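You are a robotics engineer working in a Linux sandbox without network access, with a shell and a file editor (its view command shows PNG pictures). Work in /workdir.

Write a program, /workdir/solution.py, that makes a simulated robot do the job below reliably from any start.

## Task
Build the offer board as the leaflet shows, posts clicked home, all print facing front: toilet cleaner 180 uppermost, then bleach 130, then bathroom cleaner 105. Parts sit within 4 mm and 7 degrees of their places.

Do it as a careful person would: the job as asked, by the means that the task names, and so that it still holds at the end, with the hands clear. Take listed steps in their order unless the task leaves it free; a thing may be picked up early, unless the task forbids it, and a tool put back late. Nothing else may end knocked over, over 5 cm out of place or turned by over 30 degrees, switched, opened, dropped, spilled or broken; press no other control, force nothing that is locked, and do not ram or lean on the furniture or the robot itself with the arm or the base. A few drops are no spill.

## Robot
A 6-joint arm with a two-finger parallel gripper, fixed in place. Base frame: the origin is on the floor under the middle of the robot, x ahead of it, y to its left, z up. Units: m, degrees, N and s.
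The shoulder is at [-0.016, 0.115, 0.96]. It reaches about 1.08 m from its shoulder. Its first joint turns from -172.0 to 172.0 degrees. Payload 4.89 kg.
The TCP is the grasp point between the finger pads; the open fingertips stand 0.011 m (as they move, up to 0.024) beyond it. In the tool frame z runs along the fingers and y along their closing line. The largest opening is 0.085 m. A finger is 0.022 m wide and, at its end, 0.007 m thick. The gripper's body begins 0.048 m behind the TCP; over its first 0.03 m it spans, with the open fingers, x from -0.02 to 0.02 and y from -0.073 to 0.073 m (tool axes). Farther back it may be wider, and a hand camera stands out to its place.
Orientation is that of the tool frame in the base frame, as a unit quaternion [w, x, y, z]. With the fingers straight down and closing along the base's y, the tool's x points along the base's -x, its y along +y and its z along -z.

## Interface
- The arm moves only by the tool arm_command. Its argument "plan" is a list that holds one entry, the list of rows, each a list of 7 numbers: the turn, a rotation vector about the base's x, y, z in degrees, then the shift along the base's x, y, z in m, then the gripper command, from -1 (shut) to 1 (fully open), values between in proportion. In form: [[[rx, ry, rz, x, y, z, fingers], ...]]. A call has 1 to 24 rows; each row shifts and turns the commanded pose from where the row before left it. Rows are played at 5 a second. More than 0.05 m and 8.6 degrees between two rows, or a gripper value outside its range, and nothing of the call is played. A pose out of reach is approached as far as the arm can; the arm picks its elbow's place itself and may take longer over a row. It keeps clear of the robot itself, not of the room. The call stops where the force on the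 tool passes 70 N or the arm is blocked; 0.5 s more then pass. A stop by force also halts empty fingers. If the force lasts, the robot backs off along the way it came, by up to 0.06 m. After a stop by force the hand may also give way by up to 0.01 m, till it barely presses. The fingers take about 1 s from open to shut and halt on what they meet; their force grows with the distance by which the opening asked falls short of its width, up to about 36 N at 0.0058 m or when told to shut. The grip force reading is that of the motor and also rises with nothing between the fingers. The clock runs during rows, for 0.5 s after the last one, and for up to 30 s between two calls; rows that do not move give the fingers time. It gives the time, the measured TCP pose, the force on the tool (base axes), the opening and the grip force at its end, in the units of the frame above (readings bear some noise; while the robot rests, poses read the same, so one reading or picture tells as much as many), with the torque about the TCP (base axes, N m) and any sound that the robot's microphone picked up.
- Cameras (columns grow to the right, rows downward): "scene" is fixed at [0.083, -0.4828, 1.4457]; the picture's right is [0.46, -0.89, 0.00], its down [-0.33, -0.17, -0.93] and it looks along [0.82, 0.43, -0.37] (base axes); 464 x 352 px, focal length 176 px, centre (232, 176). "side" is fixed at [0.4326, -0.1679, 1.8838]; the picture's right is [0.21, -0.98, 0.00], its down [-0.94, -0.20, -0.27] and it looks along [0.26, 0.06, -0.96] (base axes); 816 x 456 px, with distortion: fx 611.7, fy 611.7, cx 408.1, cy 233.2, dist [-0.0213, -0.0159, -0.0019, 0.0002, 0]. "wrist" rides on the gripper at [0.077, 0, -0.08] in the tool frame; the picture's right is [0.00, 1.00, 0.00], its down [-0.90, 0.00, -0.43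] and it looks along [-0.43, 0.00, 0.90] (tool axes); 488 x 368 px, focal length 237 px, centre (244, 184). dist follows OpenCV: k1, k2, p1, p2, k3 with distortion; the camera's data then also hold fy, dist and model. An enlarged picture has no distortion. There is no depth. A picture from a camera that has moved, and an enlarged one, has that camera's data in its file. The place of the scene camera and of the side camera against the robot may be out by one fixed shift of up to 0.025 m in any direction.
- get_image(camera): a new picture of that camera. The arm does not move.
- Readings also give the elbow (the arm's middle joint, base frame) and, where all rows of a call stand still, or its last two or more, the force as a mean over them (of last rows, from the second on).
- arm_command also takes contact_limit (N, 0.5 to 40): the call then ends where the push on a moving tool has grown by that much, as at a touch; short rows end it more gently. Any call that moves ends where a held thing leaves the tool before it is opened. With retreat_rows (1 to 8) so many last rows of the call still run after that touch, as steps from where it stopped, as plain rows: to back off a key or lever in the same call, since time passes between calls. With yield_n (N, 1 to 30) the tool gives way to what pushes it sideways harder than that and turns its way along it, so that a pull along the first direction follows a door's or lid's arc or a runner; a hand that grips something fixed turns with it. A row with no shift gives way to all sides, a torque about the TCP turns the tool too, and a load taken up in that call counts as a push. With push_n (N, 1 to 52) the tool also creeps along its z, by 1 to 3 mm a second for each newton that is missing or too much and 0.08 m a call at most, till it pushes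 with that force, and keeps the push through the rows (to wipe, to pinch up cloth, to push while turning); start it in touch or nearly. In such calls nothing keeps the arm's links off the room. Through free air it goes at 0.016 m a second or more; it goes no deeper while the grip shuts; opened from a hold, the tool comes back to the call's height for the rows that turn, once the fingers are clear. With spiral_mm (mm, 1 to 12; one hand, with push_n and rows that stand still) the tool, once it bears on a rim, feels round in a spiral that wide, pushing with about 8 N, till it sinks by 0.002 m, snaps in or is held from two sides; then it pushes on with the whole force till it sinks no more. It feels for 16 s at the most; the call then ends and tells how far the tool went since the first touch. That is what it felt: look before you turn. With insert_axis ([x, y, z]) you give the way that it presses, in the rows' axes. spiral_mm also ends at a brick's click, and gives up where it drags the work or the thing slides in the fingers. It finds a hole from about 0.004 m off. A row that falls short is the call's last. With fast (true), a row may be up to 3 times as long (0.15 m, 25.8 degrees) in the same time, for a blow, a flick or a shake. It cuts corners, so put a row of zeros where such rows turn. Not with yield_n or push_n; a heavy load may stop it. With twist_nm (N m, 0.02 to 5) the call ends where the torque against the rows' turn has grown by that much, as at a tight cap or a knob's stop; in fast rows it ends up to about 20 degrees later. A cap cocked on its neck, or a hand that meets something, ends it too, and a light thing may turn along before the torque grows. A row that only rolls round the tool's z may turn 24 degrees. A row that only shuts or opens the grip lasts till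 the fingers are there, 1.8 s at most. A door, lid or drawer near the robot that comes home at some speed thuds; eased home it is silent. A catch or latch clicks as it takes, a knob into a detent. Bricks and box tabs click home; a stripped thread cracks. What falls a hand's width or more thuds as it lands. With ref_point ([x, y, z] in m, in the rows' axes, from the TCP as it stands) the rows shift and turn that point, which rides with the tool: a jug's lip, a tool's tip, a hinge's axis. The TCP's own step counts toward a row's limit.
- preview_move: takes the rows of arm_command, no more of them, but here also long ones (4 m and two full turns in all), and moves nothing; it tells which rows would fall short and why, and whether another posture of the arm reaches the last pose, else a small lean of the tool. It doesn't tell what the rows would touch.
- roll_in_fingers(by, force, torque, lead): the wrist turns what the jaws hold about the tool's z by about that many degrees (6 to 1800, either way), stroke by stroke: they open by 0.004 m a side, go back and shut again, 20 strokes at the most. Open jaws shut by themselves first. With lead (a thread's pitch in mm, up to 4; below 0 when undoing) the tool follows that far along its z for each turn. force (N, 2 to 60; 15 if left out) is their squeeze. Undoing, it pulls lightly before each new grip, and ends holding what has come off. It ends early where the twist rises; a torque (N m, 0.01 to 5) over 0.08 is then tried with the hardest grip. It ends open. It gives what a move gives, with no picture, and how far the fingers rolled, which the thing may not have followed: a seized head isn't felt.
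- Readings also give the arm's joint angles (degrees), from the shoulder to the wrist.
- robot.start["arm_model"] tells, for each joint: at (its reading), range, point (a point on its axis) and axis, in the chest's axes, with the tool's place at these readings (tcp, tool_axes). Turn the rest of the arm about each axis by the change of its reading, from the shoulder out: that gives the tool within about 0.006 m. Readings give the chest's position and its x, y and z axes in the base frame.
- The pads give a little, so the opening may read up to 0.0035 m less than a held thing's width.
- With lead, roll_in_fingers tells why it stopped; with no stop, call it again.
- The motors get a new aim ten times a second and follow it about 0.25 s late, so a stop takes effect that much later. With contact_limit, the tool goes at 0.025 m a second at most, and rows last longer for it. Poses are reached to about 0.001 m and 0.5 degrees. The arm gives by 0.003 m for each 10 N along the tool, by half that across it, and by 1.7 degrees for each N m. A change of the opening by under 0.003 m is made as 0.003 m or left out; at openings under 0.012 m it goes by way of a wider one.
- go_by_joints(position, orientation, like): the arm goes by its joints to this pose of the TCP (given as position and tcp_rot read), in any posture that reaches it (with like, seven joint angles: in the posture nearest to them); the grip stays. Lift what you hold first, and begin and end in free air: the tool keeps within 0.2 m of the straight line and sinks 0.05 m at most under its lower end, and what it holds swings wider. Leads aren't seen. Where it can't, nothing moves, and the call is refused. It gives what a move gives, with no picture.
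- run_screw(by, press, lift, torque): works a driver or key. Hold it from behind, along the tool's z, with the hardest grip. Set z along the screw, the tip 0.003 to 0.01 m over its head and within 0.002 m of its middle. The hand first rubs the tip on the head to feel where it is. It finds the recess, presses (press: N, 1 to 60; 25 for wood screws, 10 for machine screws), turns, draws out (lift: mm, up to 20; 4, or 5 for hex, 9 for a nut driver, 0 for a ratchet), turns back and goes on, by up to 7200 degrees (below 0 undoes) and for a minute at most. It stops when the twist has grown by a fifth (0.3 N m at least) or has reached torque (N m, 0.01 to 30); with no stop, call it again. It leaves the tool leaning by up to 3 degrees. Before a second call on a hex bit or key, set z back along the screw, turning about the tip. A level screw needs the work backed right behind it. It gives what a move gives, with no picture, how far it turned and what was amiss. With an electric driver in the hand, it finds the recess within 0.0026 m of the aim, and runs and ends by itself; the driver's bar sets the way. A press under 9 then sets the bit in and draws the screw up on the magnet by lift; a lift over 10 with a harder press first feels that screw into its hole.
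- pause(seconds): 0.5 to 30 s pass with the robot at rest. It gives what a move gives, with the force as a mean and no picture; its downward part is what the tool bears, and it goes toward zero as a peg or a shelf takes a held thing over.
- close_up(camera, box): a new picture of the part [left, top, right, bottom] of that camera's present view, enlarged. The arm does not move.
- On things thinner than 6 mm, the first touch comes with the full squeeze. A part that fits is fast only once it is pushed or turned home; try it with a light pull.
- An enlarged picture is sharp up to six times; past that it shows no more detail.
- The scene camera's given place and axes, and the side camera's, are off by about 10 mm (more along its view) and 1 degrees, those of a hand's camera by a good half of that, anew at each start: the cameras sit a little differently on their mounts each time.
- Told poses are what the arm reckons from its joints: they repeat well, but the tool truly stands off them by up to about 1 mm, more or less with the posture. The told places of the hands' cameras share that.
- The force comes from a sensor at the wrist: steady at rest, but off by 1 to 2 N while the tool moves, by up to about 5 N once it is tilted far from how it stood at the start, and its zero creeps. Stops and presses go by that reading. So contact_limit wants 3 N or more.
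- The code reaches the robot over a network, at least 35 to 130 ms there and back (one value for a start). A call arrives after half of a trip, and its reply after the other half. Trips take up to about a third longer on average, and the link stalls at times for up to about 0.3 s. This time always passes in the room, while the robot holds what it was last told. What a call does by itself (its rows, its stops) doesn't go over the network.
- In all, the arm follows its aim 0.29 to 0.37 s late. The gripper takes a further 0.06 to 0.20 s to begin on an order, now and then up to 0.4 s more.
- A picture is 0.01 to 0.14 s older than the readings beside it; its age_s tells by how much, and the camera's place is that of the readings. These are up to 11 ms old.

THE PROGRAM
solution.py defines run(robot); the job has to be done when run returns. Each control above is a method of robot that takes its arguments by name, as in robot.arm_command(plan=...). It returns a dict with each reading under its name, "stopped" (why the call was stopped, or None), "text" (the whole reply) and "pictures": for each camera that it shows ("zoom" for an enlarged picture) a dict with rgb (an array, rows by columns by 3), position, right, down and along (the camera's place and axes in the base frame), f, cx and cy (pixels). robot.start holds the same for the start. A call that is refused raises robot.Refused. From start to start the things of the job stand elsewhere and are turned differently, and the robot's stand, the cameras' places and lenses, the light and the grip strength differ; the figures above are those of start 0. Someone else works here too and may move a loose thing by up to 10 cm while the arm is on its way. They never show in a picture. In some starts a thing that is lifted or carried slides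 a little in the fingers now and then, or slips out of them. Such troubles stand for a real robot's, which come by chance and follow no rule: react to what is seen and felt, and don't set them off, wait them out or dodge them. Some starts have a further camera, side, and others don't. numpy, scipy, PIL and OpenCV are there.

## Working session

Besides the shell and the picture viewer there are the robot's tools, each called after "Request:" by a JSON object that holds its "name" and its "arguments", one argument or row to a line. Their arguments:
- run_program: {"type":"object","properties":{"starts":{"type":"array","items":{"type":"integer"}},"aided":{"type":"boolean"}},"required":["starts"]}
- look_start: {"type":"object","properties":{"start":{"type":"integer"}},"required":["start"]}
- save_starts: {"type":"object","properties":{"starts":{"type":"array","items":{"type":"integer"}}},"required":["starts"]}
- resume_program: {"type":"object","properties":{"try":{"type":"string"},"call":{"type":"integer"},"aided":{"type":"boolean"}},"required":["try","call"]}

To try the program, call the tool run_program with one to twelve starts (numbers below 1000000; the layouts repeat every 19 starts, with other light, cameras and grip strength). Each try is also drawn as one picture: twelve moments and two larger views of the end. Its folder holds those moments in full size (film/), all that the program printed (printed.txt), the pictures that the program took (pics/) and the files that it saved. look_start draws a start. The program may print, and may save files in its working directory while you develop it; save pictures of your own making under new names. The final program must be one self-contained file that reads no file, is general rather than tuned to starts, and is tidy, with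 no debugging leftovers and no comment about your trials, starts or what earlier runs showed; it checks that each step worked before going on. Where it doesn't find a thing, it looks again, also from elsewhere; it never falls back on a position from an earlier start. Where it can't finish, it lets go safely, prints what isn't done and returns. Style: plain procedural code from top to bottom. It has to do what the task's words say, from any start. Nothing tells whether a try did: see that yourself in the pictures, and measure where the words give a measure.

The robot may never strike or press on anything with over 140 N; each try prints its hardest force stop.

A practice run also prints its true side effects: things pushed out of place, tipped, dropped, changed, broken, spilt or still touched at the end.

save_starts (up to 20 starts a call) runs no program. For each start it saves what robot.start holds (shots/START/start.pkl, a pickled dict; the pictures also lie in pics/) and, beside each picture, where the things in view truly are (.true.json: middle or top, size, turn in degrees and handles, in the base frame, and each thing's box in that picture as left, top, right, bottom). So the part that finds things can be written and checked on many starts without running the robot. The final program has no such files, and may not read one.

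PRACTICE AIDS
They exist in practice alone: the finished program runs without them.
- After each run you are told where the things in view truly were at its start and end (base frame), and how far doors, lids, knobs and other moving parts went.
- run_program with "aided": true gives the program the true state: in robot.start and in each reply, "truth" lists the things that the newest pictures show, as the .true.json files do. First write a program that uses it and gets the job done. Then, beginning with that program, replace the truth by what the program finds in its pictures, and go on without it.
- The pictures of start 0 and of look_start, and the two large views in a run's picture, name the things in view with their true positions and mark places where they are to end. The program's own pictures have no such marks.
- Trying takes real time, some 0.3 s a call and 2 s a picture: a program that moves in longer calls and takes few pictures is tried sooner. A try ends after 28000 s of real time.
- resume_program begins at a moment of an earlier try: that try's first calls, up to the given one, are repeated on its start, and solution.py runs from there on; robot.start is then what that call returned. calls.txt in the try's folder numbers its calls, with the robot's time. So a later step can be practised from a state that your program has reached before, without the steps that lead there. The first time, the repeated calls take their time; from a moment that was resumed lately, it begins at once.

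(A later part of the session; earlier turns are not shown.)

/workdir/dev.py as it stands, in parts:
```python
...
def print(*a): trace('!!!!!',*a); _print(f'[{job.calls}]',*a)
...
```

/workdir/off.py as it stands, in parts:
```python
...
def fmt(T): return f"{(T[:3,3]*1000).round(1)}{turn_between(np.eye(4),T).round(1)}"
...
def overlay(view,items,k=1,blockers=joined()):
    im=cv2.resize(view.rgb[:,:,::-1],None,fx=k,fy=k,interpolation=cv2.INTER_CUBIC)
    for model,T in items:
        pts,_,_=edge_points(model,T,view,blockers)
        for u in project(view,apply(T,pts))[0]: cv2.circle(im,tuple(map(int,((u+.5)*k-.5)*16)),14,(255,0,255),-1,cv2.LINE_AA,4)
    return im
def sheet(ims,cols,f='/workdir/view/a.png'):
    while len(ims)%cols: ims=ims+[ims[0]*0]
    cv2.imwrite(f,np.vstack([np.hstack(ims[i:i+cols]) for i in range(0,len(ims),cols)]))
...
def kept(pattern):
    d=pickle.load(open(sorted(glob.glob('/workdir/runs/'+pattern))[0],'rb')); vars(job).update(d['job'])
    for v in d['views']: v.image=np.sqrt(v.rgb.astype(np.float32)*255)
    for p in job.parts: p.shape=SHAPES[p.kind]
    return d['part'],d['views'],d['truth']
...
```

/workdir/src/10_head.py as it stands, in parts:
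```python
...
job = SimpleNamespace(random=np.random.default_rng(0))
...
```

Request:
{"name": "run_program", "arguments": {
  "starts": [88,89,90,91,92,93,94,95,96,97,98,99],
  "aided": true
}}

```text
start 88: the program ran to its end; ended at 1322 s after 584 calls; force stops 0; side effects: none; picture: runs/036_start88/film.png
truly, at the start (base frame, m): orange offer panel middle [0.672, 0.233, 0.774], turned -90.0 degrees; figure one tile middle [0.645, -0.295, 0.771], turned -90.0 degrees; figure zero tile middle [0.693, -0.353, 0.771], turned -90.0 degrees; figure five tile middle [0.597, -0.411, 0.771], turned -90.0 degrees; blue offer panel middle [0.753, 0.309, 0.774], turned -96.0 degrees; figure one tile middle [0.597, -0.237, 0.771], turned -90.0 degrees; figure three tile middle [0.645, -0.411, 0.771], turned -90.0 degrees; figure zero tile middle [0.693, -0.295, 0.771], turned -90.0 degrees; teal offer panel middle [0.595, 0.283, 0.774], turned 79.0 degrees; figure one tile middle [0.693, -0.411, 0.771], turned -90.0 degrees; figure eight tile middle [0.597, -0.353, 0.771], turned -90.0 degrees; figure zero tile middle [0.645, -0.237, 0.771], turned -90.0 degrees; yellow header panel middle [0.842, 0.233, 0.777], turned -90.0 degrees; post cap middle [0.865, -0.01, 0.757], turned -27.0 degrees; post cap middle [0.888, -0.111, 0.755], turned -180.0 degrees; red star middle [0.612, -0.052, 0.788], turned -90.0 degrees
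truly, at the end (base frame, m): orange offer panel middle [0.75, -0.051, 0.796], turned -90.0 degrees; figure one tile middle [0.74, -0.054, 0.844], turned -90.0 degrees; figure zero tile middle [0.741, -0.121, 0.894], turned -90.0 degrees; figure five tile middle [0.742, -0.121, 0.794], turned -90.0 degrees; blue offer panel middle [0.749, -0.051, 0.846], turned -90.0 degrees; figure one tile middle [0.742, -0.053, 0.794], turned -90.0 degrees; figure three tile middle [0.741, -0.087, 0.844], turned -90.0 degrees; figure zero tile middle [0.74, -0.121, 0.844], turned -90.0 degrees; teal offer panel middle [0.749, -0.051, 0.896], turned -90.0 degrees; figure one tile middle [0.741, -0.053, 0.894], turned -90.0 degrees; figure eight tile middle [0.74, -0.087, 0.894], turned -90.0 degrees; figure zero tile middle [0.742, -0.087, 0.794], turned -90.0 degrees; yellow header panel middle [0.762, -0.051, 0.948], turned -90.0 degrees; post cap middle [0.762, -0.163, 0.97], turned 90.0 degrees; post cap middle [0.762, 0.059, 0.97], turned 90.0 degrees; red star middle [0.763, -0.051, 1.0], turned -90.0 degrees
[583] The offer board is built.
{'arm_command': 1506.8, 'all': 1873, 'close_up': 94.9, 'get_image': 0.5}

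start 89: the program ran to its end; ended at 1409 s after 662 calls; force stops 0; side effects: none; picture: runs/036_start89/film.png
truly, at the start (base frame, m): orange offer panel middle [0.584, 0.282, 0.774], turned 98.0 degrees; figure one tile middle [0.545, -0.295, 0.771], turned -90.0 degrees; figure zero tile middle [0.593, -0.353, 0.771], turned -90.0 degrees; figure five tile middle [0.497, -0.411, 0.771], turned -90.0 degrees; blue offer panel middle [0.65, 0.233, 0.774], turned -90.0 degrees; figure one tile middle [0.497, -0.237, 0.771], turned -90.0 degrees; figure three tile middle [0.545, -0.411, 0.771], turned -90.0 degrees; figure zero tile middle [0.593, -0.295, 0.771], turned -90.0 degrees; teal offer panel middle [0.444, 0.231, 0.765], turned -90.0 degrees; figure one tile middle [0.593, -0.411, 0.771], turned -90.0 degrees; figure eight tile middle [0.497, -0.353, 0.771], turned -90.0 degrees; figure zero tile middle [0.545, -0.237, 0.771], turned -90.0 degrees; yellow header panel middle [0.742, 0.233, 0.777], turned -90.0 degrees; post cap middle [0.472, 0.07, 0.757], turned 54.0 degrees; post cap middle [0.45, -0.158, 0.753], turned 98.0 degrees; red star middle [0.512, -0.052, 0.788], turned -90.0 degrees
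truly, at the end (base frame, m): orange offer panel middle [0.65, -0.051, 0.796], turned -90.0 degrees; figure one tile middle [0.643, -0.055, 0.844], turned -90.0 degrees; figure zero tile middle [0.641, -0.123, 0.894], turned -90.0 degrees; figure five tile middle [0.642, -0.121, 0.794], turned -90.0 degrees; blue offer panel middle [0.649, -0.053, 0.846], turned -90.0 degrees; figure one tile middle [0.642, -0.053, 0.794], turned -90.0 degrees; figure three tile middle [0.643, -0.089, 0.844], turned -90.0 degrees; figure zero tile middle [0.641, -0.123, 0.844], turned -90.0 degrees; teal offer panel middle [0.649, -0.053, 0.896], turned -90.0 degrees; figure one tile middle [0.643, -0.055, 0.894], turned -90.0 degrees; figure eight tile middle [0.643, -0.089, 0.894], turned -90.0 degrees; figure zero tile middle [0.642, -0.087, 0.794], turned -90.0 degrees; yellow header panel middle [0.662, -0.053, 0.948], turned -90.0 degrees; post cap middle [0.662, 0.059, 0.97], turned -90.0 degrees; post cap middle [0.662, -0.163, 0.97], turned -90.0 degrees; red star middle [0.663, -0.053, 1.0], turned -90.0 degrees
[661] The offer board is built.
{'arm_command': 1526.4, 'all': 1900, 'close_up': 103.7, 'get_image': 0.4}

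start 90: the program ran to its end; ended at 1026 s after 406 calls; force stops 0; side effects: none; picture: runs/036_start90/film.png
truly, at the start (base frame, m): orange offer panel middle [0.672, 0.233, 0.774], turned -90.0 degrees; figure one tile middle [0.645, -0.295, 0.771], turned -90.0 degrees; figure zero tile middle [0.693, -0.353, 0.771], turned -90.0 degrees; figure five tile middle [0.597, -0.411, 0.771], turned -90.0 degrees; blue offer panel middle [0.773, 0.315, 0.774], turned -84.0 degrees; figure one tile middle [0.597, -0.237, 0.771], turned -90.0 degrees; figure three tile middle [0.645, -0.411, 0.771], turned -90.0 degrees; figure zero tile middle [0.693, -0.295, 0.771], turned -90.0 degrees; teal offer panel middle [0.594, 0.233, 0.774], turned -90.0 degrees; figure one tile middle [0.693, -0.411, 0.771], turned -90.0 degrees; figure eight tile middle [0.597, -0.353, 0.771], turned -90.0 degrees; figure zero tile middle [0.645, -0.237, 0.771], turned -90.0 degrees; yellow header panel middle [0.842, 0.233, 0.777], turned -90.0 degrees; post cap middle [0.627, 0.089, 0.757], turned -112.0 degrees; post cap middle [0.862, -0.122, 0.757], turned -28.0 degrees; red star middle [0.612, -0.052, 0.788], turned -90.0 degrees
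truly, at the end (base frame, m): orange offer panel middle [0.75, -0.051, 0.796], turned -90.0 degrees; figure one tile middle [0.739, -0.054, 0.843], turned -90.0 degrees; figure zero tile middle [0.693, -0.353, 0.771], turned -90.0 degrees; figure five tile middle [0.74, -0.121, 0.794], turned -90.0 degrees; blue offer panel middle [0.749, -0.052, 0.846], turned -90.0 degrees; figure one tile middle [0.74, -0.053, 0.794], turned -90.0 degrees; figure three tile middle [0.739, -0.088, 0.843], turned -90.0 degrees; figure zero tile middle [0.739, -0.122, 0.843], turned -90.0 degrees; teal offer panel middle [0.626, -0.055, 0.776], turned -89.0 degrees; figure one tile middle [0.693, -0.411, 0.771], turned -90.0 degrees; figure eight tile middle [0.597, -0.353, 0.771], turned -90.0 degrees; figure zero tile middle [0.742, -0.087, 0.794], turned -90.0 degrees; yellow header panel middle [0.842, 0.233, 0.777], turned -90.0 degrees; post cap middle [0.627, 0.089, 0.757], turned -112.0 degrees; post cap middle [0.862, -0.122, 0.757], turned -28.0 degrees; red star middle [0.61, -0.052, 0.788], turned -90.0 degrees
[308] toilet cleaner panel: it slipped out of the fingers
[323] toilet cleaner panel: there is no way to take hold of it
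[331] toilet cleaner panel: there is no way to take hold of it
[339] toilet cleaner panel: there is no way to take hold of it
[347] toilet cleaner panel: there is no way to take hold of it
[355] toilet cleaner panel: there is no way to take hold of it
[363] toilet cleaner panel: there is no way to take hold of it
[371] toilet cleaner panel: there is no way to take hold of it
[379] toilet cleaner panel: there is no way to take hold of it
[387] toilet cleaner panel: there is no way to take hold of it
[395] toilet cleaner panel: there is no way to take hold of it
[403] toilet cleaner panel: there is no way to take hold of it
[405] Not done: toilet cleaner panel is not in place, figure 1 for the toilet cleaner is not in place, figure 8 for the toilet cleaner is not in place, figure 0 for the toilet cleaner is not in place, header is not in place, cap of the left post is not in place, cap of the right post is not in place, star is not in place
{'arm_command': 1009.5, 'all': 1392, 'close_up': 71.3, 'get_image': 0.5}

start 91: the program ran to its end; ended at 1324 s after 576 calls; force stops 0; side effects: none; picture: runs/036_start91/film.png
truly, at the start (base frame, m): orange offer panel middle [0.584, 0.214, 0.774], turned -85.0 degrees; figure one tile middle [0.545, -0.345, 0.771], turned -90.0 degrees; figure zero tile middle [0.593, -0.403, 0.771], turned -90.0 degrees; figure five tile middle [0.497, -0.461, 0.771], turned -90.0 degrees; blue offer panel middle [0.65, 0.183, 0.774], turned -90.0 degrees; figure one tile middle [0.497, -0.287, 0.771], turned -90.0 degrees; figure three tile middle [0.545, -0.461, 0.771], turned -90.0 degrees; figure zero tile middle [0.593, -0.345, 0.771], turned -90.0 degrees; teal offer panel middle [0.437, 0.237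, 0.765], turned -91.0 degrees; figure one tile middle [0.593, -0.461, 0.771], turned -90.0 degrees; figure eight tile middle [0.497, -0.403, 0.771], turned -90.0 degrees; figure zero tile middle [0.545, -0.287, 0.771], turned -90.0 degrees; yellow header panel middle [0.71, 0.184, 0.759], turned 89.0 degrees; post cap middle [0.537, 0.004, 0.757], turned -14.0 degrees; post cap middle [0.471, -0.165, 0.757], turned -59.0 degrees; red star middle [0.512, -0.102, 0.788], turned -90.0 degrees
truly, at the end (base frame, m): orange offer panel middle [0.65, -0.101, 0.796], turned -90.0 degrees; figure one tile middle [0.641, -0.104, 0.844], turned -90.0 degrees; figure zero tile middle [0.641, -0.173, 0.894], turned -90.0 degrees; figure five tile middle [0.642, -0.171, 0.794], turned -90.0 degrees; blue offer panel middle [0.649, -0.102, 0.846], turned -90.0 degrees; figure one tile middle [0.642, -0.103, 0.794], turned -90.0 degrees; figure three tile middle [0.641, -0.138, 0.844], turned -90.0 degrees; figure zero tile middle [0.643, -0.172, 0.844], turned -90.0 degrees; teal offer panel middle [0.649, -0.103, 0.896], turned -90.0 degrees; figure one tile middle [0.641, -0.105, 0.894], turned -90.0 degrees; figure eight tile middle [0.643, -0.139, 0.894], turned -90.0 degrees; figure zero tile middle [0.642, -0.138, 0.794], turned -90.0 degrees; yellow header panel middle [0.662, -0.103, 0.948], turned -90.0 degrees; post cap middle [0.662, -0.213, 0.97], turned 90.0 degrees; post cap middle [0.662, 0.009, 0.97], turned 90.0 degrees; red star middle [0.661, -0.103, 1.0], turned -90.0 degrees
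[258] figure 0 for the bleach: it slipped out of the fingers
[575] The offer board is built.
{'arm_command': 1443.7, 'all': 1808, 'close_up': 94.1, 'get_image': 0.4}

start 92: the program ran to its end; ended at 2006 s after 963 calls; force stops 0; side effects: none; picture: runs/036_start92/film.png
truly, at the start (base frame, m): orange offer panel middle [0.717, 0.347, 0.774], turned 76.0 degrees; figure one tile middle [0.695, -0.195, 0.771], turned -90.0 degrees; figure zero tile middle [0.743, -0.253, 0.771], turned -90.0 degrees; figure five tile middle [0.647, -0.311, 0.771], turned -90.0 degrees; blue offer panel middle [0.85, 0.358, 0.774], turned 93.0 degrees; figure one tile middle [0.647, -0.137, 0.771], turned -90.0 degrees; figure three tile middle [0.695, -0.311, 0.771], turned -90.0 degrees; figure zero tile middle [0.743, -0.195, 0.771], turned -90.0 degrees; teal offer panel middle [0.644, 0.333, 0.774], turned -90.0 degrees; figure one tile middle [0.743, -0.311, 0.771], turned -90.0 degrees; figure eight tile middle [0.647, -0.253, 0.771], turned -90.0 degrees; figure zero tile middle [0.695, -0.137, 0.771], turned -90.0 degrees; yellow header panel middle [0.892, 0.333, 0.777], turned -90.0 degrees; post cap middle [0.599, 0.039, 0.753], turned 105.0 degrees; post cap middle [0.813, -0.197, 0.757], turned -136.0 degrees; red star middle [0.662, 0.048, 0.788], turned -90.0 degrees
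truly, at the end (base frame, m): orange offer panel middle [0.8, 0.047, 0.796], turned -90.0 degrees; figure one tile middle [0.792, 0.046, 0.794], turned -90.0 degrees; figure zero tile middle [0.791, -0.023, 0.894], turned -90.0 degrees; figure five tile middle [0.792, -0.023, 0.794], turned -90.0 degrees; blue offer panel middle [0.799, 0.047, 0.846], turned -90.0 degrees; figure one tile middle [0.793, 0.045, 0.844], turned -90.0 degrees; figure three tile middle [0.792, 0.011, 0.844], turned -90.0 degrees; figure zero tile middle [0.791, -0.023, 0.844], turned -90.0 degrees; teal offer panel middle [0.799, 0.047, 0.896], turned -90.0 degrees; figure one tile middle [0.791, 0.045, 0.894], turned -90.0 degrees; figure eight tile middle [0.791, 0.011, 0.894], turned -90.0 degrees; figure zero tile middle [0.792, 0.011, 0.794], turned -90.0 degrees; yellow header panel middle [0.812, 0.049, 0.948], turned -90.0 degrees; post cap middle [0.812, -0.062, 0.97], turned 90.0 degrees; post cap middle [0.812, 0.16, 0.97], turned -90.0 degrees; red star middle [0.811, 0.049, 1.0], turned -90.0 degrees
[146] figure 1 for the bathroom cleaner: it slipped out of the fingers
[384] figure 1 for the bleach: it does not go in
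[494] figure 1 for the bleach: it does not go in
[962] The offer board is built.
{'arm_command': 2188.9, 'all': 2589, 'close_up': 108.1, 'get_image': 0.4}

start 93: the program ran to its end; ended at 2447 s after 1174 calls; force stops 0; side effects: none; picture: runs/036_start93/film.png
truly, at the start (base frame, m): orange offer panel middle [0.572, 0.133, 0.774], turned -90.0 degrees; figure one tile middle [0.545, -0.395, 0.771], turned -90.0 degrees; figure zero tile middle [0.593, -0.453, 0.771], turned -90.0 degrees; figure five tile middle [0.497, -0.511, 0.771], turned -90.0 degrees; blue offer panel middle [0.65, 0.133, 0.774], turned -90.0 degrees; figure one tile middle [0.497, -0.337, 0.771], turned -90.0 degrees; figure three tile middle [0.545, -0.511, 0.771], turned -90.0 degrees; figure zero tile middle [0.593, -0.395, 0.771], turned -90.0 degrees; teal offer panel middle [0.468, 0.228, 0.774], turned 90.0 degrees; figure one tile middle [0.593, -0.511, 0.771], turned -90.0 degrees; figure eight tile middle [0.497, -0.453, 0.771], turned -90.0 degrees; figure zero tile middle [0.545, -0.337, 0.771], turned -90.0 degrees; yellow header panel middle [0.742, 0.133, 0.777], turned -90.0 degrees; post cap middle [0.478, 0.0, 0.757], turned 109.0 degrees; post cap middle [0.562, -0.251, 0.757], turned -114.0 degrees; red star middle [0.512, -0.152, 0.788], turned -90.0 degrees
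truly, at the end (base frame, m): orange offer panel middle [0.65, -0.152, 0.796], turned -90.0 degrees; figure one tile middle [0.641, -0.154, 0.844], turned -90.0 degrees; figure zero tile middle [0.641, -0.221, 0.894], turned -90.0 degrees; figure five tile middle [0.642, -0.222, 0.794], turned -90.0 degrees; blue offer panel middle [0.65, -0.152, 0.846], turned -90.0 degrees; figure one tile middle [0.642, -0.154, 0.794], turned -90.0 degrees; figure three tile middle [0.641, -0.187, 0.844], turned -90.0 degrees; figure zero tile middle [0.644, -0.222, 0.844], turned -90.0 degrees; teal offer panel middle [0.65, -0.151, 0.896], turned -90.0 degrees; figure one tile middle [0.643, -0.153, 0.894], turned -90.0 degrees; figure eight tile middle [0.641, -0.187, 0.894], turned -90.0 degrees; figure zero tile middle [0.642, -0.188, 0.794], turned -90.0 degrees; yellow header panel middle [0.662, -0.151, 0.948], turned -90.0 degrees; post cap middle [0.663, -0.263, 0.97], turned 90.0 degrees; post cap middle [0.662, -0.041, 0.97], turned -90.0 degrees; red star middle [0.66, -0.151, 1.0], turned -90.0 degrees
[352] figure 1 for the bleach: it does not go in
[368] figure 1 for the bleach: it does not show in the fingers as expected
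[446] figure 3 for the bleach: it slipped out of the fingers
[659] cap of the left post: it slipped out of the fingers
[1173] The offer board is built.
{'arm_command': 2624.9, 'all': 3114, 'close_up': 160.6, 'get_image': 0.4}

start 94: the program ran to its end; ended at 1454 s after 661 calls; force stops 0; side effects: none; picture: runs/036_start94/film.png
truly, at the start (base frame, m): orange offer panel middle [0.722, 0.183, 0.774], turned -90.0 degrees; figure one tile middle [0.695, -0.345, 0.771], turned -90.0 degrees; figure zero tile middle [0.743, -0.403, 0.771], turned -90.0 degrees; figure five tile middle [0.647, -0.461, 0.771], turned -90.0 degrees; blue offer panel middle [0.8, 0.183, 0.774], turned -90.0 degrees; figure one tile middle [0.647, -0.287, 0.771], turned -90.0 degrees; figure three tile middle [0.695, -0.461, 0.771], turned -90.0 degrees; figure zero tile middle [0.743, -0.345, 0.771], turned -90.0 degrees; teal offer panel middle [0.627, 0.265, 0.774], turned 102.0 degrees; figure one tile middle [0.743, -0.461, 0.771], turned -90.0 degrees; figure eight tile middle [0.647, -0.403, 0.771], turned -90.0 degrees; figure zero tile middle [0.695, -0.287, 0.771], turned -90.0 degrees; yellow header panel middle [0.892, 0.183, 0.777], turned -90.0 degrees; post cap middle [0.621, -0.095, 0.757], turned 39.0 degrees; post cap middle [0.895, -0.191, 0.757], turned -149.0 degrees; red star middle [0.662, -0.102, 0.788], turned -90.0 degrees
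truly, at the end (base frame, m): orange offer panel middle [0.8, -0.103, 0.796], turned -90.0 degrees; figure one tile middle [0.793, -0.105, 0.844], turned -90.0 degrees; figure zero tile middle [0.791, -0.173, 0.894], turned -90.0 degrees; figure five tile middle [0.792, -0.172, 0.794], turned -90.0 degrees; blue offer panel middle [0.8, -0.103, 0.846], turned -90.0 degrees; figure one tile middle [0.792, -0.104, 0.794], turned -90.0 degrees; figure three tile middle [0.792, -0.139, 0.844], turned -90.0 degrees; figure zero tile middle [0.791, -0.173, 0.844], turned -90.0 degrees; teal offer panel middle [0.8, -0.103, 0.896], turned -90.0 degrees; figure one tile middle [0.791, -0.106, 0.894], turned -90.0 degrees; figure eight tile middle [0.791, -0.14, 0.894], turned -90.0 degrees; figure zero tile middle [0.793, -0.138, 0.794], turned -90.0 degrees; yellow header panel middle [0.812, -0.103, 0.948], turned -90.0 degrees; post cap middle [0.813, -0.213, 0.97], turned -90.0 degrees; post cap middle [0.812, 0.009, 0.97], turned -90.0 degrees; red star middle [0.813, -0.104, 1.0], turned -90.0 degrees
[660] The offer board is built.
{'arm_command': 1650.5, 'all': 2005, 'close_up': 96.2, 'get_image': 0.6}

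start 95: the program ran to its end; ended at 1898 s after 905 calls; force stops 0; side effects: none; picture: runs/036_start95/film.png
truly, at the start (base frame, m): orange offer panel middle [0.672, 0.183, 0.774], turned -90.0 degrees; figure one tile middle [0.645, -0.345, 0.771], turned -90.0 degrees; figure zero tile middle [0.693, -0.403, 0.771], turned -90.0 degrees; figure five tile middle [0.597, -0.461, 0.771], turned -90.0 degrees; blue offer panel middle [0.75, 0.183, 0.774], turned -90.0 degrees; figure one tile middle [0.597, -0.287, 0.771], turned -90.0 degrees; figure three tile middle [0.645, -0.461, 0.771], turned -90.0 degrees; figure zero tile middle [0.693, -0.345, 0.771], turned -90.0 degrees; teal offer panel middle [0.596, 0.237, 0.774], turned -106.0 degrees; figure one tile middle [0.693, -0.461, 0.771], turned -90.0 degrees; figure eight tile middle [0.597, -0.403, 0.771], turned -90.0 degrees; figure zero tile middle [0.645, -0.287, 0.771], turned -90.0 degrees; yellow header panel middle [0.842, 0.183, 0.777], turned -90.0 degrees; post cap middle [0.85, 0.029, 0.757], turned -41.0 degrees; post cap middle [0.733, -0.365, 0.757], turned -144.0 degrees; red star middle [0.612, -0.102, 0.788], turned -90.0 degrees
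truly, at the end (base frame, m): orange offer panel middle [0.75, -0.102, 0.796], turned -90.0 degrees; figure one tile middle [0.743, -0.103, 0.844], turned -90.0 degrees; figure zero tile middle [0.743, -0.171, 0.894], turned -90.0 degrees; figure five tile middle [0.744, -0.171, 0.794], turned -90.0 degrees; blue offer panel middle [0.75, -0.101, 0.846], turned -90.0 degrees; figure one tile middle [0.744, -0.104, 0.794], turned -90.0 degrees; figure three tile middle [0.741, -0.137, 0.844], turned -90.0 degrees; figure zero tile middle [0.741, -0.171, 0.844], turned -90.0 degrees; teal offer panel middle [0.75, -0.101, 0.896], turned -90.0 degrees; figure one tile middle [0.743, -0.103, 0.894], turned -90.0 degrees; figure eight tile middle [0.743, -0.137, 0.894], turned -90.0 degrees; figure zero tile middle [0.742, -0.137, 0.794], turned -90.0 degrees; yellow header panel middle [0.762, -0.101, 0.948], turned -90.0 degrees; post cap middle [0.762, 0.009, 0.97], turned -90.0 degrees; post cap middle [0.763, -0.213, 0.97], turned -90.0 degrees; red star middle [0.763, -0.101, 1.0], turned -90.0 degrees
[904] The offer board is built.
{'arm_command': 2003.4, 'all': 2429, 'close_up': 139.2, 'get_image': 0.4}

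start 96: the program ran to its end; ended at 1551 s after 733 calls; force stops 0; side effects: none; picture: runs/036_start96/film.png
truly, at the start (base frame, m): orange offer panel middle [0.637, 0.272, 0.774], turned 87.0 degrees; figure one tile middle [0.595, -0.295, 0.771], turned -90.0 degrees; figure zero tile middle [0.643, -0.353, 0.771], turned -90.0 degrees; figure five tile middle [0.547, -0.411, 0.771], turned -90.0 degrees; blue offer panel middle [0.725, 0.209, 0.774], turned -85.0 degrees; figure one tile middle [0.547, -0.237, 0.771], turned -90.0 degrees; figure three tile middle [0.595, -0.411, 0.771], turned -90.0 degrees; figure zero tile middle [0.643, -0.295, 0.771], turned -90.0 degrees; teal offer panel middle [0.55, 0.298, 0.774], turned 75.0 degrees; figure one tile middle [0.643, -0.411, 0.771], turned -90.0 degrees; figure eight tile middle [0.547, -0.353, 0.771], turned -90.0 degrees; figure zero tile middle [0.595, -0.237, 0.771], turned -90.0 degrees; yellow header panel middle [0.792, 0.233, 0.777], turned -90.0 degrees; post cap middle [0.519, 0.007, 0.757], turned 175.0 degrees; post cap middle [0.82, -0.205, 0.757], turned 104.0 degrees; red star middle [0.562, -0.052, 0.788], turned -90.0 degrees
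truly, at the end (base frame, m): orange offer panel middle [0.7, -0.051, 0.796], turned -90.0 degrees; figure one tile middle [0.691, -0.054, 0.844], turned -90.0 degrees; figure zero tile middle [0.691, -0.121, 0.894], turned -90.0 degrees; figure five tile middle [0.692, -0.122, 0.794], turned -90.0 degrees; blue offer panel middle [0.7, -0.052, 0.846], turned -90.0 degrees; figure one tile middle [0.692, -0.053, 0.794], turned -90.0 degrees; figure three tile middle [0.693, -0.088, 0.844], turned -90.0 degrees; figure zero tile middle [0.693, -0.122, 0.844], turned -90.0 degrees; teal offer panel middle [0.7, -0.051, 0.896], turned -90.0 degrees; figure one tile middle [0.693, -0.053, 0.894], turned -90.0 degrees; figure eight tile middle [0.693, -0.087, 0.894], turned -90.0 degrees; figure zero tile middle [0.692, -0.087, 0.794], turned -89.0 degrees; yellow header panel middle [0.712, -0.051, 0.948], turned -90.0 degrees; post cap middle [0.712, 0.059, 0.97], turned 90.0 degrees; post cap middle [0.713, -0.163, 0.97], turned 90.0 degrees; red star middle [0.711, -0.051, 1.0], turned -90.0 degrees
[130] bathroom cleaner panel: it does not show in the fingers as expected
[133] bathroom cleaner panel: it does not show in the fingers as expected
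[283] figure 3 for the bleach: it slipped out of the fingers
[732] The offer board is built.
{'arm_command': 1713.3, 'all': 2115, 'close_up': 109.8, 'get_image': 0.4}

start 97: the program ran to its end; ended at 1675 s after 807 calls; force stops 0; side effects: none; picture: runs/036_start97/film.png
truly, at the start (base frame, m): orange offer panel middle [0.622, 0.183, 0.774], turned -90.0 degrees; figure one tile middle [0.595, -0.345, 0.771], turned -90.0 degrees; figure zero tile middle [0.643, -0.403, 0.771], turned -90.0 degrees; figure five tile middle [0.547, -0.461, 0.771], turned -90.0 degrees; blue offer panel middle [0.688, 0.212, 0.774], turned 94.0 degrees; figure one tile middle [0.547, -0.287, 0.771], turned -90.0 degrees; figure three tile middle [0.595, -0.461, 0.771], turned -90.0 degrees; figure zero tile middle [0.643, -0.345, 0.771], turned -90.0 degrees; teal offer panel middle [0.544, 0.183, 0.774], turned -90.0 degrees; figure one tile middle [0.643, -0.461, 0.771], turned -90.0 degrees; figure eight tile middle [0.547, -0.403, 0.771], turned -90.0 degrees; figure zero tile middle [0.595, -0.287, 0.771], turned -90.0 degrees; yellow header panel middle [0.792, 0.183, 0.777], turned -90.0 degrees; post cap middle [0.794, 0.029, 0.757], turned 55.0 degrees; post cap middle [0.8, -0.218, 0.757], turned -138.0 degrees; red star middle [0.562, -0.102, 0.788], turned -90.0 degrees
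truly, at the end (base frame, m): orange offer panel middle [0.7, -0.103, 0.796], turned -90.0 degrees; figure one tile middle [0.691, -0.105, 0.844], turned -90.0 degrees; figure zero tile middle [0.691, -0.173, 0.894], turned -90.0 degrees; figure five tile middle [0.692, -0.173, 0.794], turned -90.0 degrees; blue offer panel middle [0.699, -0.103, 0.846], turned -90.0 degrees; figure one tile middle [0.692, -0.105, 0.794], turned -90.0 degrees; figure three tile middle [0.691, -0.139, 0.844], turned -90.0 degrees; figure zero tile middle [0.692, -0.173, 0.844], turned -90.0 degrees; teal offer panel middle [0.699, -0.103, 0.896], turned -90.0 degrees; figure one tile middle [0.691, -0.105, 0.894], turned -90.0 degrees; figure eight tile middle [0.691, -0.139, 0.894], turned -90.0 degrees; figure zero tile middle [0.691, -0.14, 0.794], turned -90.0 degrees; yellow header panel middle [0.712, -0.102, 0.948], turned -90.0 degrees; post cap middle [0.712, -0.213, 0.97], turned 90.0 degrees; post cap middle [0.712, 0.009, 0.97], turned -90.0 degrees; red star middle [0.71, -0.102, 1.0], turned -90.0 degrees
[806] The offer board is built.
{'arm_command': 1842.7, 'all': 2254, 'close_up': 124.9, 'get_image': 0.4}

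start 98: the program ran to its end; ended at 1402 s after 619 calls; force stops 0; side effects: none; picture: runs/036_start98/film.png
truly, at the start (base frame, m): orange offer panel middle [0.528, 0.329, 0.774], turned 77.0 degrees; figure one tile middle [0.495, -0.245, 0.771], turned -90.0 degrees; figure zero tile middle [0.543, -0.303, 0.771], turned -90.0 degrees; figure five tile middle [0.447, -0.361, 0.771], turned -90.0 degrees; blue offer panel middle [0.611, 0.312, 0.774], turned -84.0 degrees; figure one tile middle [0.447, -0.187, 0.771], turned -90.0 degrees; figure three tile middle [0.495, -0.361, 0.771], turned -90.0 degrees; figure zero tile middle [0.543, -0.245, 0.771], turned -90.0 degrees; teal offer panel middle [0.444, 0.283, 0.774], turned -90.0 degrees; figure one tile middle [0.543, -0.361, 0.771], turned -90.0 degrees; figure eight tile middle [0.447, -0.303, 0.771], turned -90.0 degrees; figure zero tile middle [0.495, -0.187, 0.771], turned -90.0 degrees; yellow header panel middle [0.692, 0.283, 0.777], turned -90.0 degrees; post cap middle [0.403, 0.042, 0.754], turned 141.0 degrees; post cap middle [0.691, -0.113, 0.757], turned 53.0 degrees; red star middle [0.462, -0.002, 0.788], turned -90.0 degrees
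truly, at the end (base frame, m): orange offer panel middle [0.6, -0.003, 0.796], turned -90.0 degrees; figure one tile middle [0.593, -0.005, 0.844], turned -90.0 degrees; figure zero tile middle [0.591, -0.073, 0.894], turned -90.0 degrees; figure five tile middle [0.592, -0.073, 0.794], turned -89.0 degrees; blue offer panel middle [0.599, -0.003, 0.846], turned -90.0 degrees; figure one tile middle [0.592, -0.005, 0.794], turned -90.0 degrees; figure three tile middle [0.591, -0.039, 0.844], turned -90.0 degrees; figure zero tile middle [0.593, -0.074, 0.844], turned -90.0 degrees; teal offer panel middle [0.599, -0.003, 0.896], turned -90.0 degrees; figure one tile middle [0.591, -0.004, 0.894], turned -90.0 degrees; figure eight tile middle [0.591, -0.039, 0.894], turned -90.0 degrees; figure zero tile middle [0.592, -0.039, 0.794], turned -90.0 degrees; yellow header panel middle [0.612, -0.003, 0.948], turned -90.0 degrees; post cap middle [0.613, -0.113, 0.97], turned 90.0 degrees; post cap middle [0.612, 0.109, 0.97], turned -90.0 degrees; red star middle [0.611, -0.003, 1.0], turned -90.0 degrees
[372] figure 0 for the toilet cleaner: it slipped out of the fingers
[618] The offer board is built.
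{'arm_command': 1565.4, 'all': 1917, 'close_up': 92.0, 'get_image': 0.5}

start 99: the program ran to its end; ended at 1509 s after 684 calls; force stops 0; side effects: none; picture: runs/036_start99/film.png
truly, at the start (base frame, m): orange offer panel middle [0.722, 0.283, 0.774], turned -90.0 degrees; figure one tile middle [0.695, -0.245, 0.771], turned -90.0 degrees; figure zero tile middle [0.743, -0.303, 0.771], turned -90.0 degrees; figure five tile middle [0.647, -0.361, 0.771], turned -90.0 degrees; blue offer panel middle [0.797, 0.363, 0.774], turned 96.0 degrees; figure one tile middle [0.647, -0.187, 0.771], turned -90.0 degrees; figure three tile middle [0.695, -0.361, 0.771], turned -90.0 degrees; figure zero tile middle [0.743, -0.245, 0.771], turned -90.0 degrees; teal offer panel middle [0.644, 0.283, 0.774], turned -90.0 degrees; figure one tile middle [0.743, -0.361, 0.771], turned -90.0 degrees; figure eight tile middle [0.647, -0.303, 0.771], turned -90.0 degrees; figure zero tile middle [0.695, -0.187, 0.771], turned -90.0 degrees; yellow header panel middle [0.892, 0.283, 0.777], turned -90.0 degrees; post cap middle [0.944, 0.139, 0.753], turned 83.0 degrees; post cap middle [0.925, -0.069, 0.757], turned -124.0 degrees; red star middle [0.662, -0.002, 0.788], turned -90.0 degrees
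truly, at the end (base frame, m): orange offer panel middle [0.8, -0.001, 0.796], turned -90.0 degrees; figure one tile middle [0.79, -0.003, 0.844], turned -90.0 degrees; figure zero tile middle [0.791, -0.071, 0.894], turned -90.0 degrees; figure five tile middle [0.792, -0.071, 0.794], turned -90.0 degrees; blue offer panel middle [0.799, -0.001, 0.846], turned -90.0 degrees; figure one tile middle [0.792, -0.003, 0.794], turned -90.0 degrees; figure three tile middle [0.79, -0.037, 0.844], turned -90.0 degrees; figure zero tile middle [0.791, -0.071, 0.844], turned -90.0 degrees; teal offer panel middle [0.799, -0.001, 0.896], turned -90.0 degrees; figure one tile middle [0.791, -0.003, 0.894], turned -90.0 degrees; figure eight tile middle [0.793, -0.037, 0.894], turned -90.0 degrees; figure zero tile middle [0.792, -0.037, 0.794], turned -90.0 degrees; yellow header panel middle [0.812, -0.002, 0.948], turned -90.0 degrees; post cap middle [0.812, -0.113, 0.97], turned 90.0 degrees; post cap middle [0.812, 0.109, 0.97], turned -90.0 degrees; red star middle [0.812, -0.002, 1.0], turned -90.0 degrees
[62] cap of the right post: it is no longer where it was
[72] cap of the right post: it is no longer where it was
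[171] bathroom cleaner panel: it slipped out of the fingers
[683] The offer board is built.
{'arm_command': 1662.3, 'all': 2037, 'close_up': 93.9, 'get_image': 0.4}
```

View /workdir/runs/036_start90/film.png

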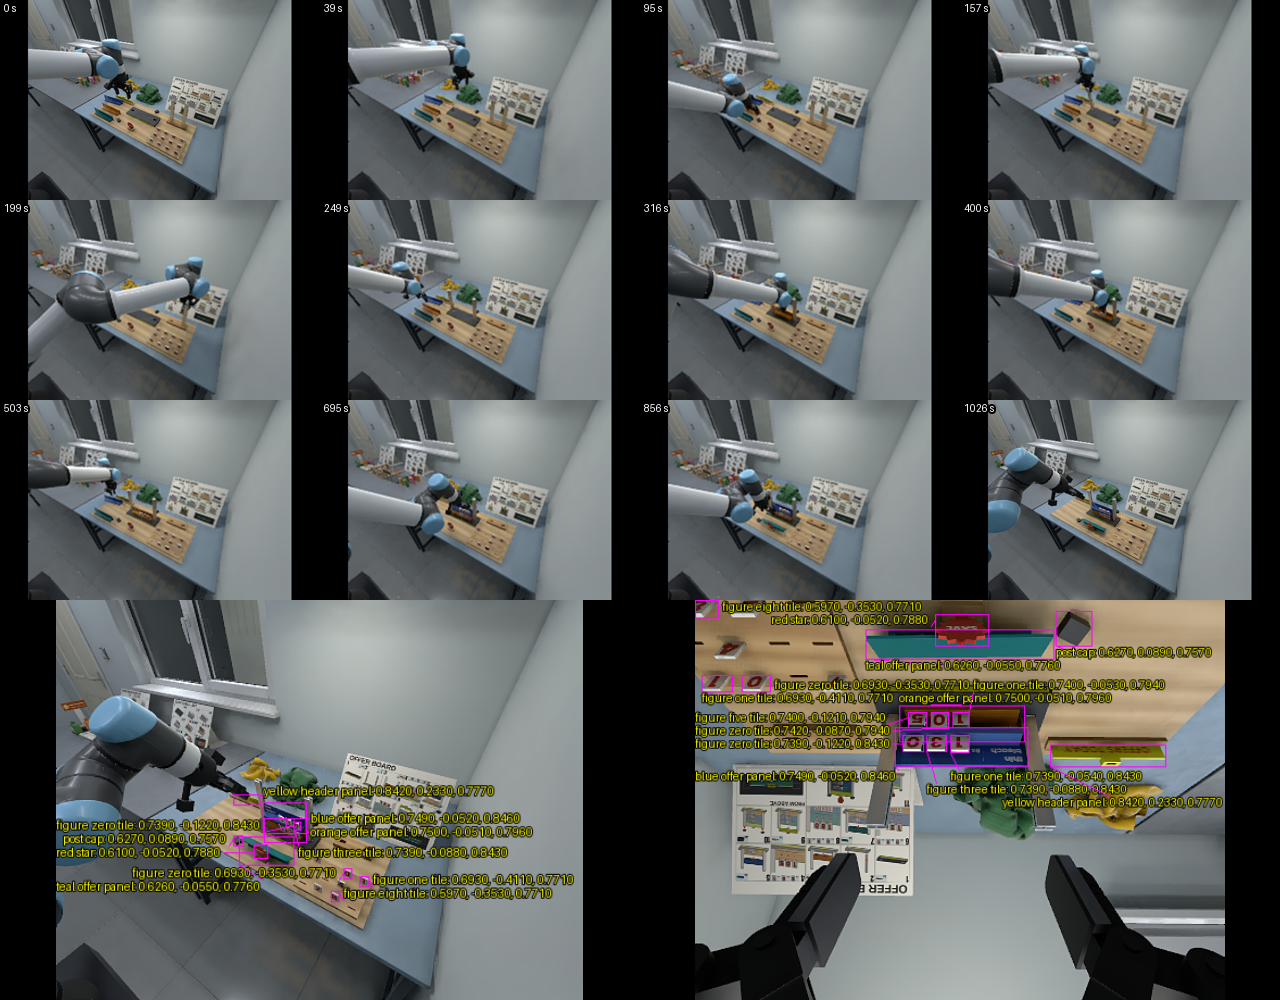

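```bash
cd /workdir && cat off.py; cat /tmp/d3.py; grep -n "^\[30[0-9]\]\|^\[31[0-9]\]\|^\[32[0-9]\]" runs/036_start90/log.txt | cut -c1-250; ls runs/036_start90 | grep -E "k03[0-3]"
```

```text
import glob,pickle,time,sys,json
exec(''.join(open(f).read() for f in sorted(glob.glob('/workdir/src/[0-8]*.py'))))
np.set_printoptions(suppress=True,linewidth=170,precision=4)
def fmt(T): return f"{(T[:3,3]*1000).round(1)}{turn_between(np.eye(4),T).round(1)}"
VERBOSE=[False]
def trace(*a):
    if VERBOSE[0]: print(*[fmt(x) if isinstance(x,np.ndarray) and x.shape==(4,4) else f'{x:.3g}' if isinstance(x,float) else (x.name+(' LOST' if x.pose is None else fmt(inverse(job.tray)@x.pose))) if isinstance(x,SimpleNamespace) else x for x in a])
def keep(*a): pass
def overlay(view,items,k=1,blockers=joined()):
    im=cv2.resize(view.rgb[:,:,::-1],None,fx=k,fy=k,interpolation=cv2.INTER_CUBIC)
    for model,T in items:
        pts,_,_=edge_points(model,T,view,blockers)
        for u in project(view,apply(T,pts))[0]: cv2.circle(im,tuple(map(int,((u+.5)*k-.5)*16)),14,(255,0,255),-1,cv2.LINE_AA,4)
    return im
def sheet(ims,cols,f='/workdir/view/a.png'):
    while len(ims)%cols: ims=ims+[ims[0]*0]
    cv2.imwrite(f,np.vstack([np.hstack(ims[i:i+cols]) for i in range(0,len(ims),cols)]))
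def truth(s):
    out={}
    for f in glob.glob(f'/workdir/shots/{s%19}/pics/*.true.json'):
        for t in json.load(open(f))['things']: out[(t['name'],tuple(t['centre']))]=t
    return list(out.values())
def load(s):
    d=pickle.load(open(glob.glob(f'/workdir/runs/02[12]_start{s}/data.pkl')[0],'rb'))
    for v in d['wide']+d['views']: v.image=np.sqrt(v.rgb.astype(np.float32)*255)
    vars(job).update(d['job']); job.held=job.wanted=None; job.refuted=[]; job.unexplored=joined(); list_parts(); job.base.pose=d['B']; job.base.home=True
    return d
def kept(pattern):
    d=pickle.load(open(sorted(glob.glob('/workdir/runs/'+pattern))[0],'rb')); vars(job).update(d['job'])
    for v in d['views']: v.image=np.sqrt(v.rgb.astype(np.float32)*255)
    for p in job.parts: p.shape=SHAPES[p.kind]
    return d['part'],d['views'],d['truth']
STARTS=[41,42,45,47,49,50,51,53,54,39,44,56]
exec(open('/workdir/off.py').read())
part,views,tr=kept('035_start85/k0456_before.pkl')
m=job.move; job.held=part; job.in_hand=inverse(m.grip.tool); job.opening=m.grip.width; job.asked_opening=0; job.tool=job.aim=part.pose@m.grip.tool
hand,things=carried_boxes(),obstacles()
for k in range(4):
    t=time.time(); r=route(shift(z=LIFT)@job.aim,shift(z=m.place.entry+HOVER)@pose_of(m.place)@m.grip.tool,hand,things)
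    print(time.time()-t, r and [round(1000*clearance([p],hand,things)) for p in r])
part,views,tr=kept('035_start70/k0699_inspect.pkl')
for k in range(3):
    t=time.time(); m=next_move(part,0); print(time.time()-t,m.cost,m.place.final,m.place.entry,fmt(inverse(job.tray)@pose_of(m.place)))
    if m.place.final: break
    part.pose=pose_of(m.place)
231:[302] find toilet cleaner panel [0.48/0.85/63, 0.48/0.85/63, 0.33/0.53/14, 0.32/0.55/13, 0.38/0.53/14, 0.48/0.85/63, 0.48/0.85/63, 0.48/0.85/63, 0.48/0.85/63]
232:[302] inspected toilet cleaner panel [-155.1  284.9  -22. ][ 0. -0. -0.] sure err[-0.  1. -0.] tilt 0/0
233:[302] move toilet cleaner panel [-155.1  284.9  -22. ][ 0. -0. -0.] sure err[-0.  1. -0.] tilt 0/0 0.222 [-0.  18.  48.9][-127.3 -127.3    0. ] to final
234:[304] before grip 0.581 0.788 21.9 [-0.5 -0.4 -0.1][ 0.1  0.  -0.1] other 21.9 [-0.5 -0.4 -0.1][ 0.1  0.  -0.1]
235:[306] gripped 0.004 [-0.5  0.1  0.3] [ 0.5  0.  -0. ][-0.2  0.3 -0.2]
236:[308] heard  thud
237:[308] STOPPED stopped in row 19: the held thing left the tool; the commanded pose is now the measured one
238:[308] !!!!! toilet cleaner panel: it slipped out of the fingers
239:[309] ===== toilet cleaner panel LOST
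240:[316] find toilet cleaner panel [0.19/0.03/-0, 0.15/0.46/-3, 0.15/0.44/-4, 0.14/0.45/-4, 0.15/0.45/-4, 0.20/0.80/0, 0.42/0.94/24, 0.19/0.66/-1, 0.18/0.74/-2]
241:[316] seen toilet cleaner panel [-149.4   -1.6   32.1][ -0.9 127.4   0.3] err[15.  3. 22.] tilt 127/55
242:[316] find spare figure 7 [0.51/0.88/5]
243:[316] seen spare figure 7 [ -69.5 -184.9  -19.7][-0.1 -0.2  0.4] sure
244:[323] find toilet cleaner panel [0.41/0.89/30, 0.44/0.67/19, 0.25/0.50/4, 0.19/0.44/-1, 0.20/0.50/0, 0.26/0.77/9, 0.24/0.76/5, 0.22/0.76/3, 0.25/0.64/7]
245:[323] inspected toilet cleaner panel [-149.3   -3.1   30. ][ -0.8 126.5   0.5] sure err[15.  1. 20.] tilt 126/55
246:[323] !!!!! toilet cleaner panel: there is no way to take hold of it
247:[324] ===== toilet cleaner panel [-149.3   -3.1   30. ][ -0.8 126.5   0.5] err[15.  1. 20.] tilt 126/55
k0302_inspect.pkl
k0304_before.pkl
k0316_search.pkl
k0323_inspect.pkl
k0331_inspect.pkl
k0339_inspect.pkl
```

```bash
cd /workdir && cat > /tmp/e1.py <<'E'
exec(open('/workdir/off.py').read())
part,views,tr=kept('036_start90/k0323_inspect.pkl')
for t in tr:
    if 'teal' in t['name'] or 'star' in t['name']: print(t)
sheet([overlay(v,[(part.shape,part.pose)],1.3) for v in views],2)
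print(fmt(job.tray))
E
python /tmp/e1.py
```

```text
{'name': 'teal offer panel', 'centre': [0.626, -0.055, 0.776], 'size': [0.215, 0.03, 0.05], 'yaw': -89.0, 'tilt': 55, 'foot_top_z': [0.749, 0.802]}
{'name': 'red star', 'centre': [0.61, -0.052, 0.788], 'size': [0.06, 0.004, 0.074], 'yaw': -90.0, 'tilt': 3, 'foot_top_z': [0.751, 0.825]}
[762.3 -51.  770.5][0.  0.  0.1]
```

View /workdir/view/a.png

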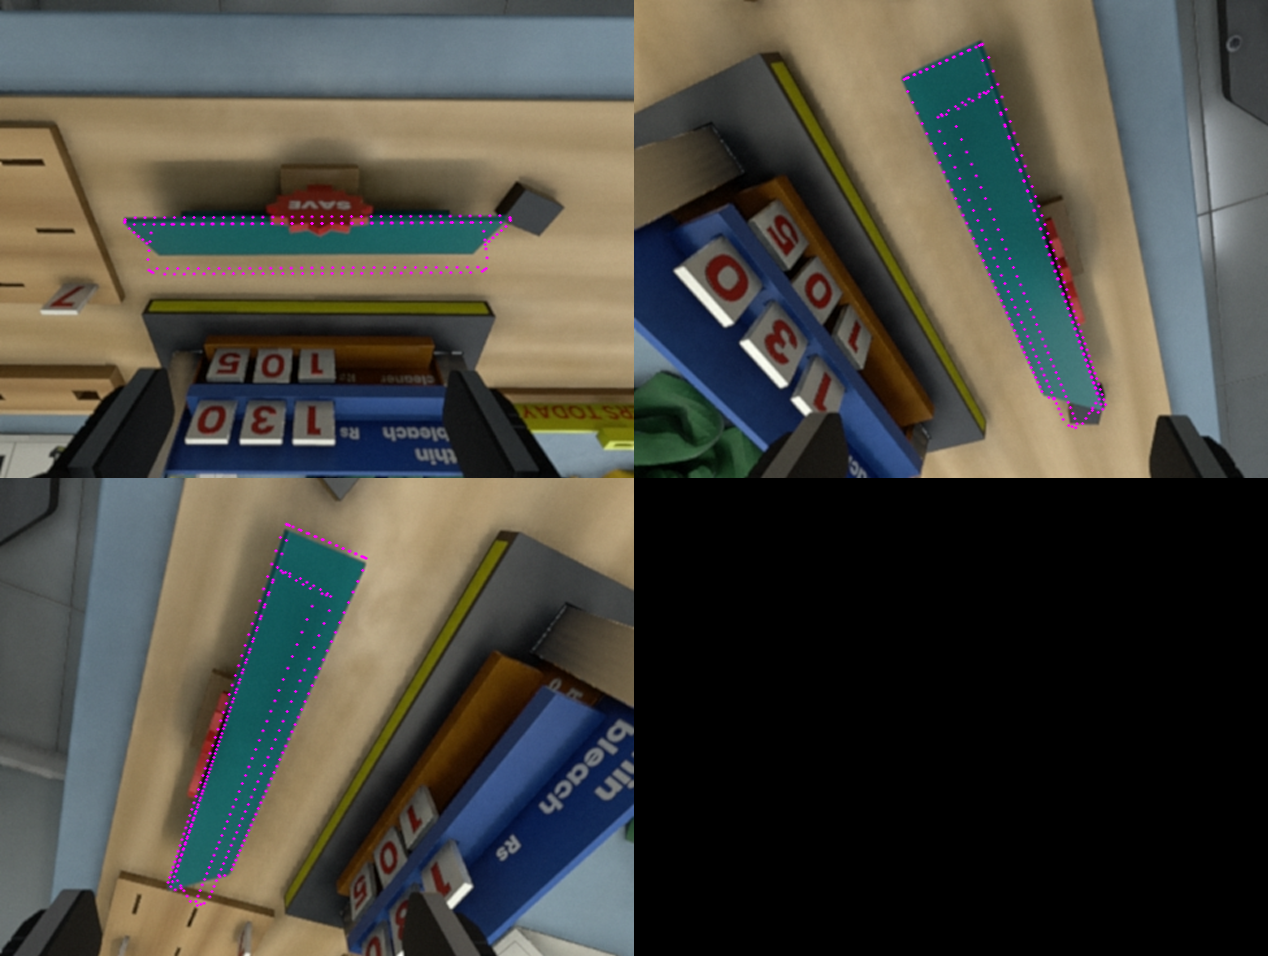

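```bash
cd /workdir && awk -F'[][]' '$2>=275 && $2<=400' runs/036_start92/log.txt | grep -v "press\|settle\|find" | cut -c1-210 | head -70
```

```text
[276] down [-0.1 -0.   1.2][ 0.2 -0.1 -0.3] [0.4 0.2 1.2]
[278] rim 1.24
[279] in hand 0.583 7.25 [ 0.1  0.3 -0.5][ 0.5 -0.2  0.2]  0.593 9.73 [ 0.2 -0.1  1.5][ 0.5 -0.3  0.1]
[281] down [-0.1  0.2  6.3][-0.1 -0.1  0. ] [-0.2 -0.3  1. ]
[290] down [-0.3  0.8 -0.5][-0.1 -0.  -0.1] [ 0.7 -0.3  1.1]
[292] rim -0.47
[293] in hand 0.595 7.56 [-0.2  0.3 -0.4][ 0.3  0.2 -0. ]  0.601 7.8 [-0.3 -0.4 -0.4][0.4 0.3 0. ]
[295] down [1.9 0.2 6.7][ 0.1  0.  -0. ] [-0.2 -0.2  0.4]
[301] down [ 0.4  0.3 -0.3][ 0.2  0.1 -0.1] [ 0.  -0.2  1.3]
[303] rim -0.31
[304] in hand 0.534 5.98 [-0.3  0.1 -0.3][0.  0.4 0. ]  0.537 7.89 [0.1 0.3 1.9][ 0.6 -0.  -0.1]
[307] down [-1.9  0.2  6.7][ 0.2 -0.   0.6] [-0.1 -0.6  0.6]
[314] down [-0.2  0.5 -0.4][ 0.2 -0.   0. ] [ 0.9 -0.3  1. ]
[316] rim -0.41
[317] in hand 0.619 8.17 [-0.   0.  -0.4][-0.1  0.1  0. ]  0.619 8.16 [-0.   0.1 -0.4][-0.1  0.1  0. ]
[320] down [-0.2  1.7  6.7][0.1 0.1 0. ] [-0.  -0.4  1. ]
[326] down [ 0.5  0.3 -0.3][-0.1  0.2  0. ] [ 0.4 -0.3  1.5]
[328] rim -0.167
[329] in hand 0.498 6.57 [ 0.1  0.1 -0.1][ 0.1 -0.   0.2] SLID 0.559 8.61 [-0.1 -1.1  1.8][-0.4  0.1 -0. ]
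[334] down [ 0.3 -1.4  8.5][0.  0.3 0. ] [ 0.6 -0.1  0.9]
[340] down [0.4 0.6 1.4][0.1 0.2 0. ] [ 0.2 -0.3  1.6]
[342] rim 1.35
[343] in hand 0.557 6.57 [-0.1  0.3 -0.5][ 0.2  0.  -0. ]  0.573 8.88 [-0.1 -0.2  1.1][-1.   0.  -0.1]
[346] down [2.9 0.2 6.5][ 0.3  0.3 -0.1] [-0.3  0.   1. ]
[352] down [ 0.3  0.3 -0.4][ 0.4  0.2 -0. ] [ 0.2 -0.6  1.5]
[354] rim -0.409
[355] in hand 0.573 6.99 [-0.   0.2 -0.4][ 0.1  0.1 -0. ]  0.574 7.02 [-0.   0.3 -0.4][ 0.2  0.1 -0. ]
[357] down [-2.9 -0.1  6.8][ 0.4 -0.1 -0. ] [ 0.6 -0.2  1.3]
[364] down [ 0.1  0.1 -0.5][0.1 0.2 0.3] [0.2 0.3 0.5]
[366] rim -0.389
[367] in hand 0.583 7.24 [-0.   0.  -0.3][-0.  -0.1  0.1]  0.588 7.47 [-0.  -0.8 -0.3][-0.1 -0.1  0. ]
[369] down [1.1 2.3 6.5][-0.1  0.1  0.4] [ 0.  -0.1  0.8]
[376] down [-0.3  0.3 -0.3][0.  0.2 0.4] [0.4 0.2 1.5]
[378] rim -0.349
[379] in hand 0.546 6.3 [ 0.   0.1 -0.4][ 0.1  0.  -0. ]  0.545 6.26 [ 0.   0.3 -0.4][ 0.1  0.  -0. ]
[381] down [-1.5 -1.5  6.5][0.2 0.1 0.3] [-0.   0.1  0.7]
[384] !!!!! figure 1 for the bleach: it does not go in
[388] in hand 0.551 7.74 [-0.   0.  -0.1][ 0. -0.  0.]  0.552 7.77 [-0.   0.1 -0.1][ 0. -0.  0.]
[390] down [-0.3  0.1  6.4][ 0.2  0.1 -0.1] [0.  0.2 1.2]
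[396] down [-0.2  0.5 -0.5][ 0.1  0.  -0.1] [ 0.5 -0.3  1.2]
[398] rim -0.529
[399] in hand 0.573 6.99 [ 0.   0.2 -0.4][ 0.1  0.2 -0.1]  0.574 7.01 [ 0.   0.3 -0.4][ 0.1  0.2 -0.1]
```

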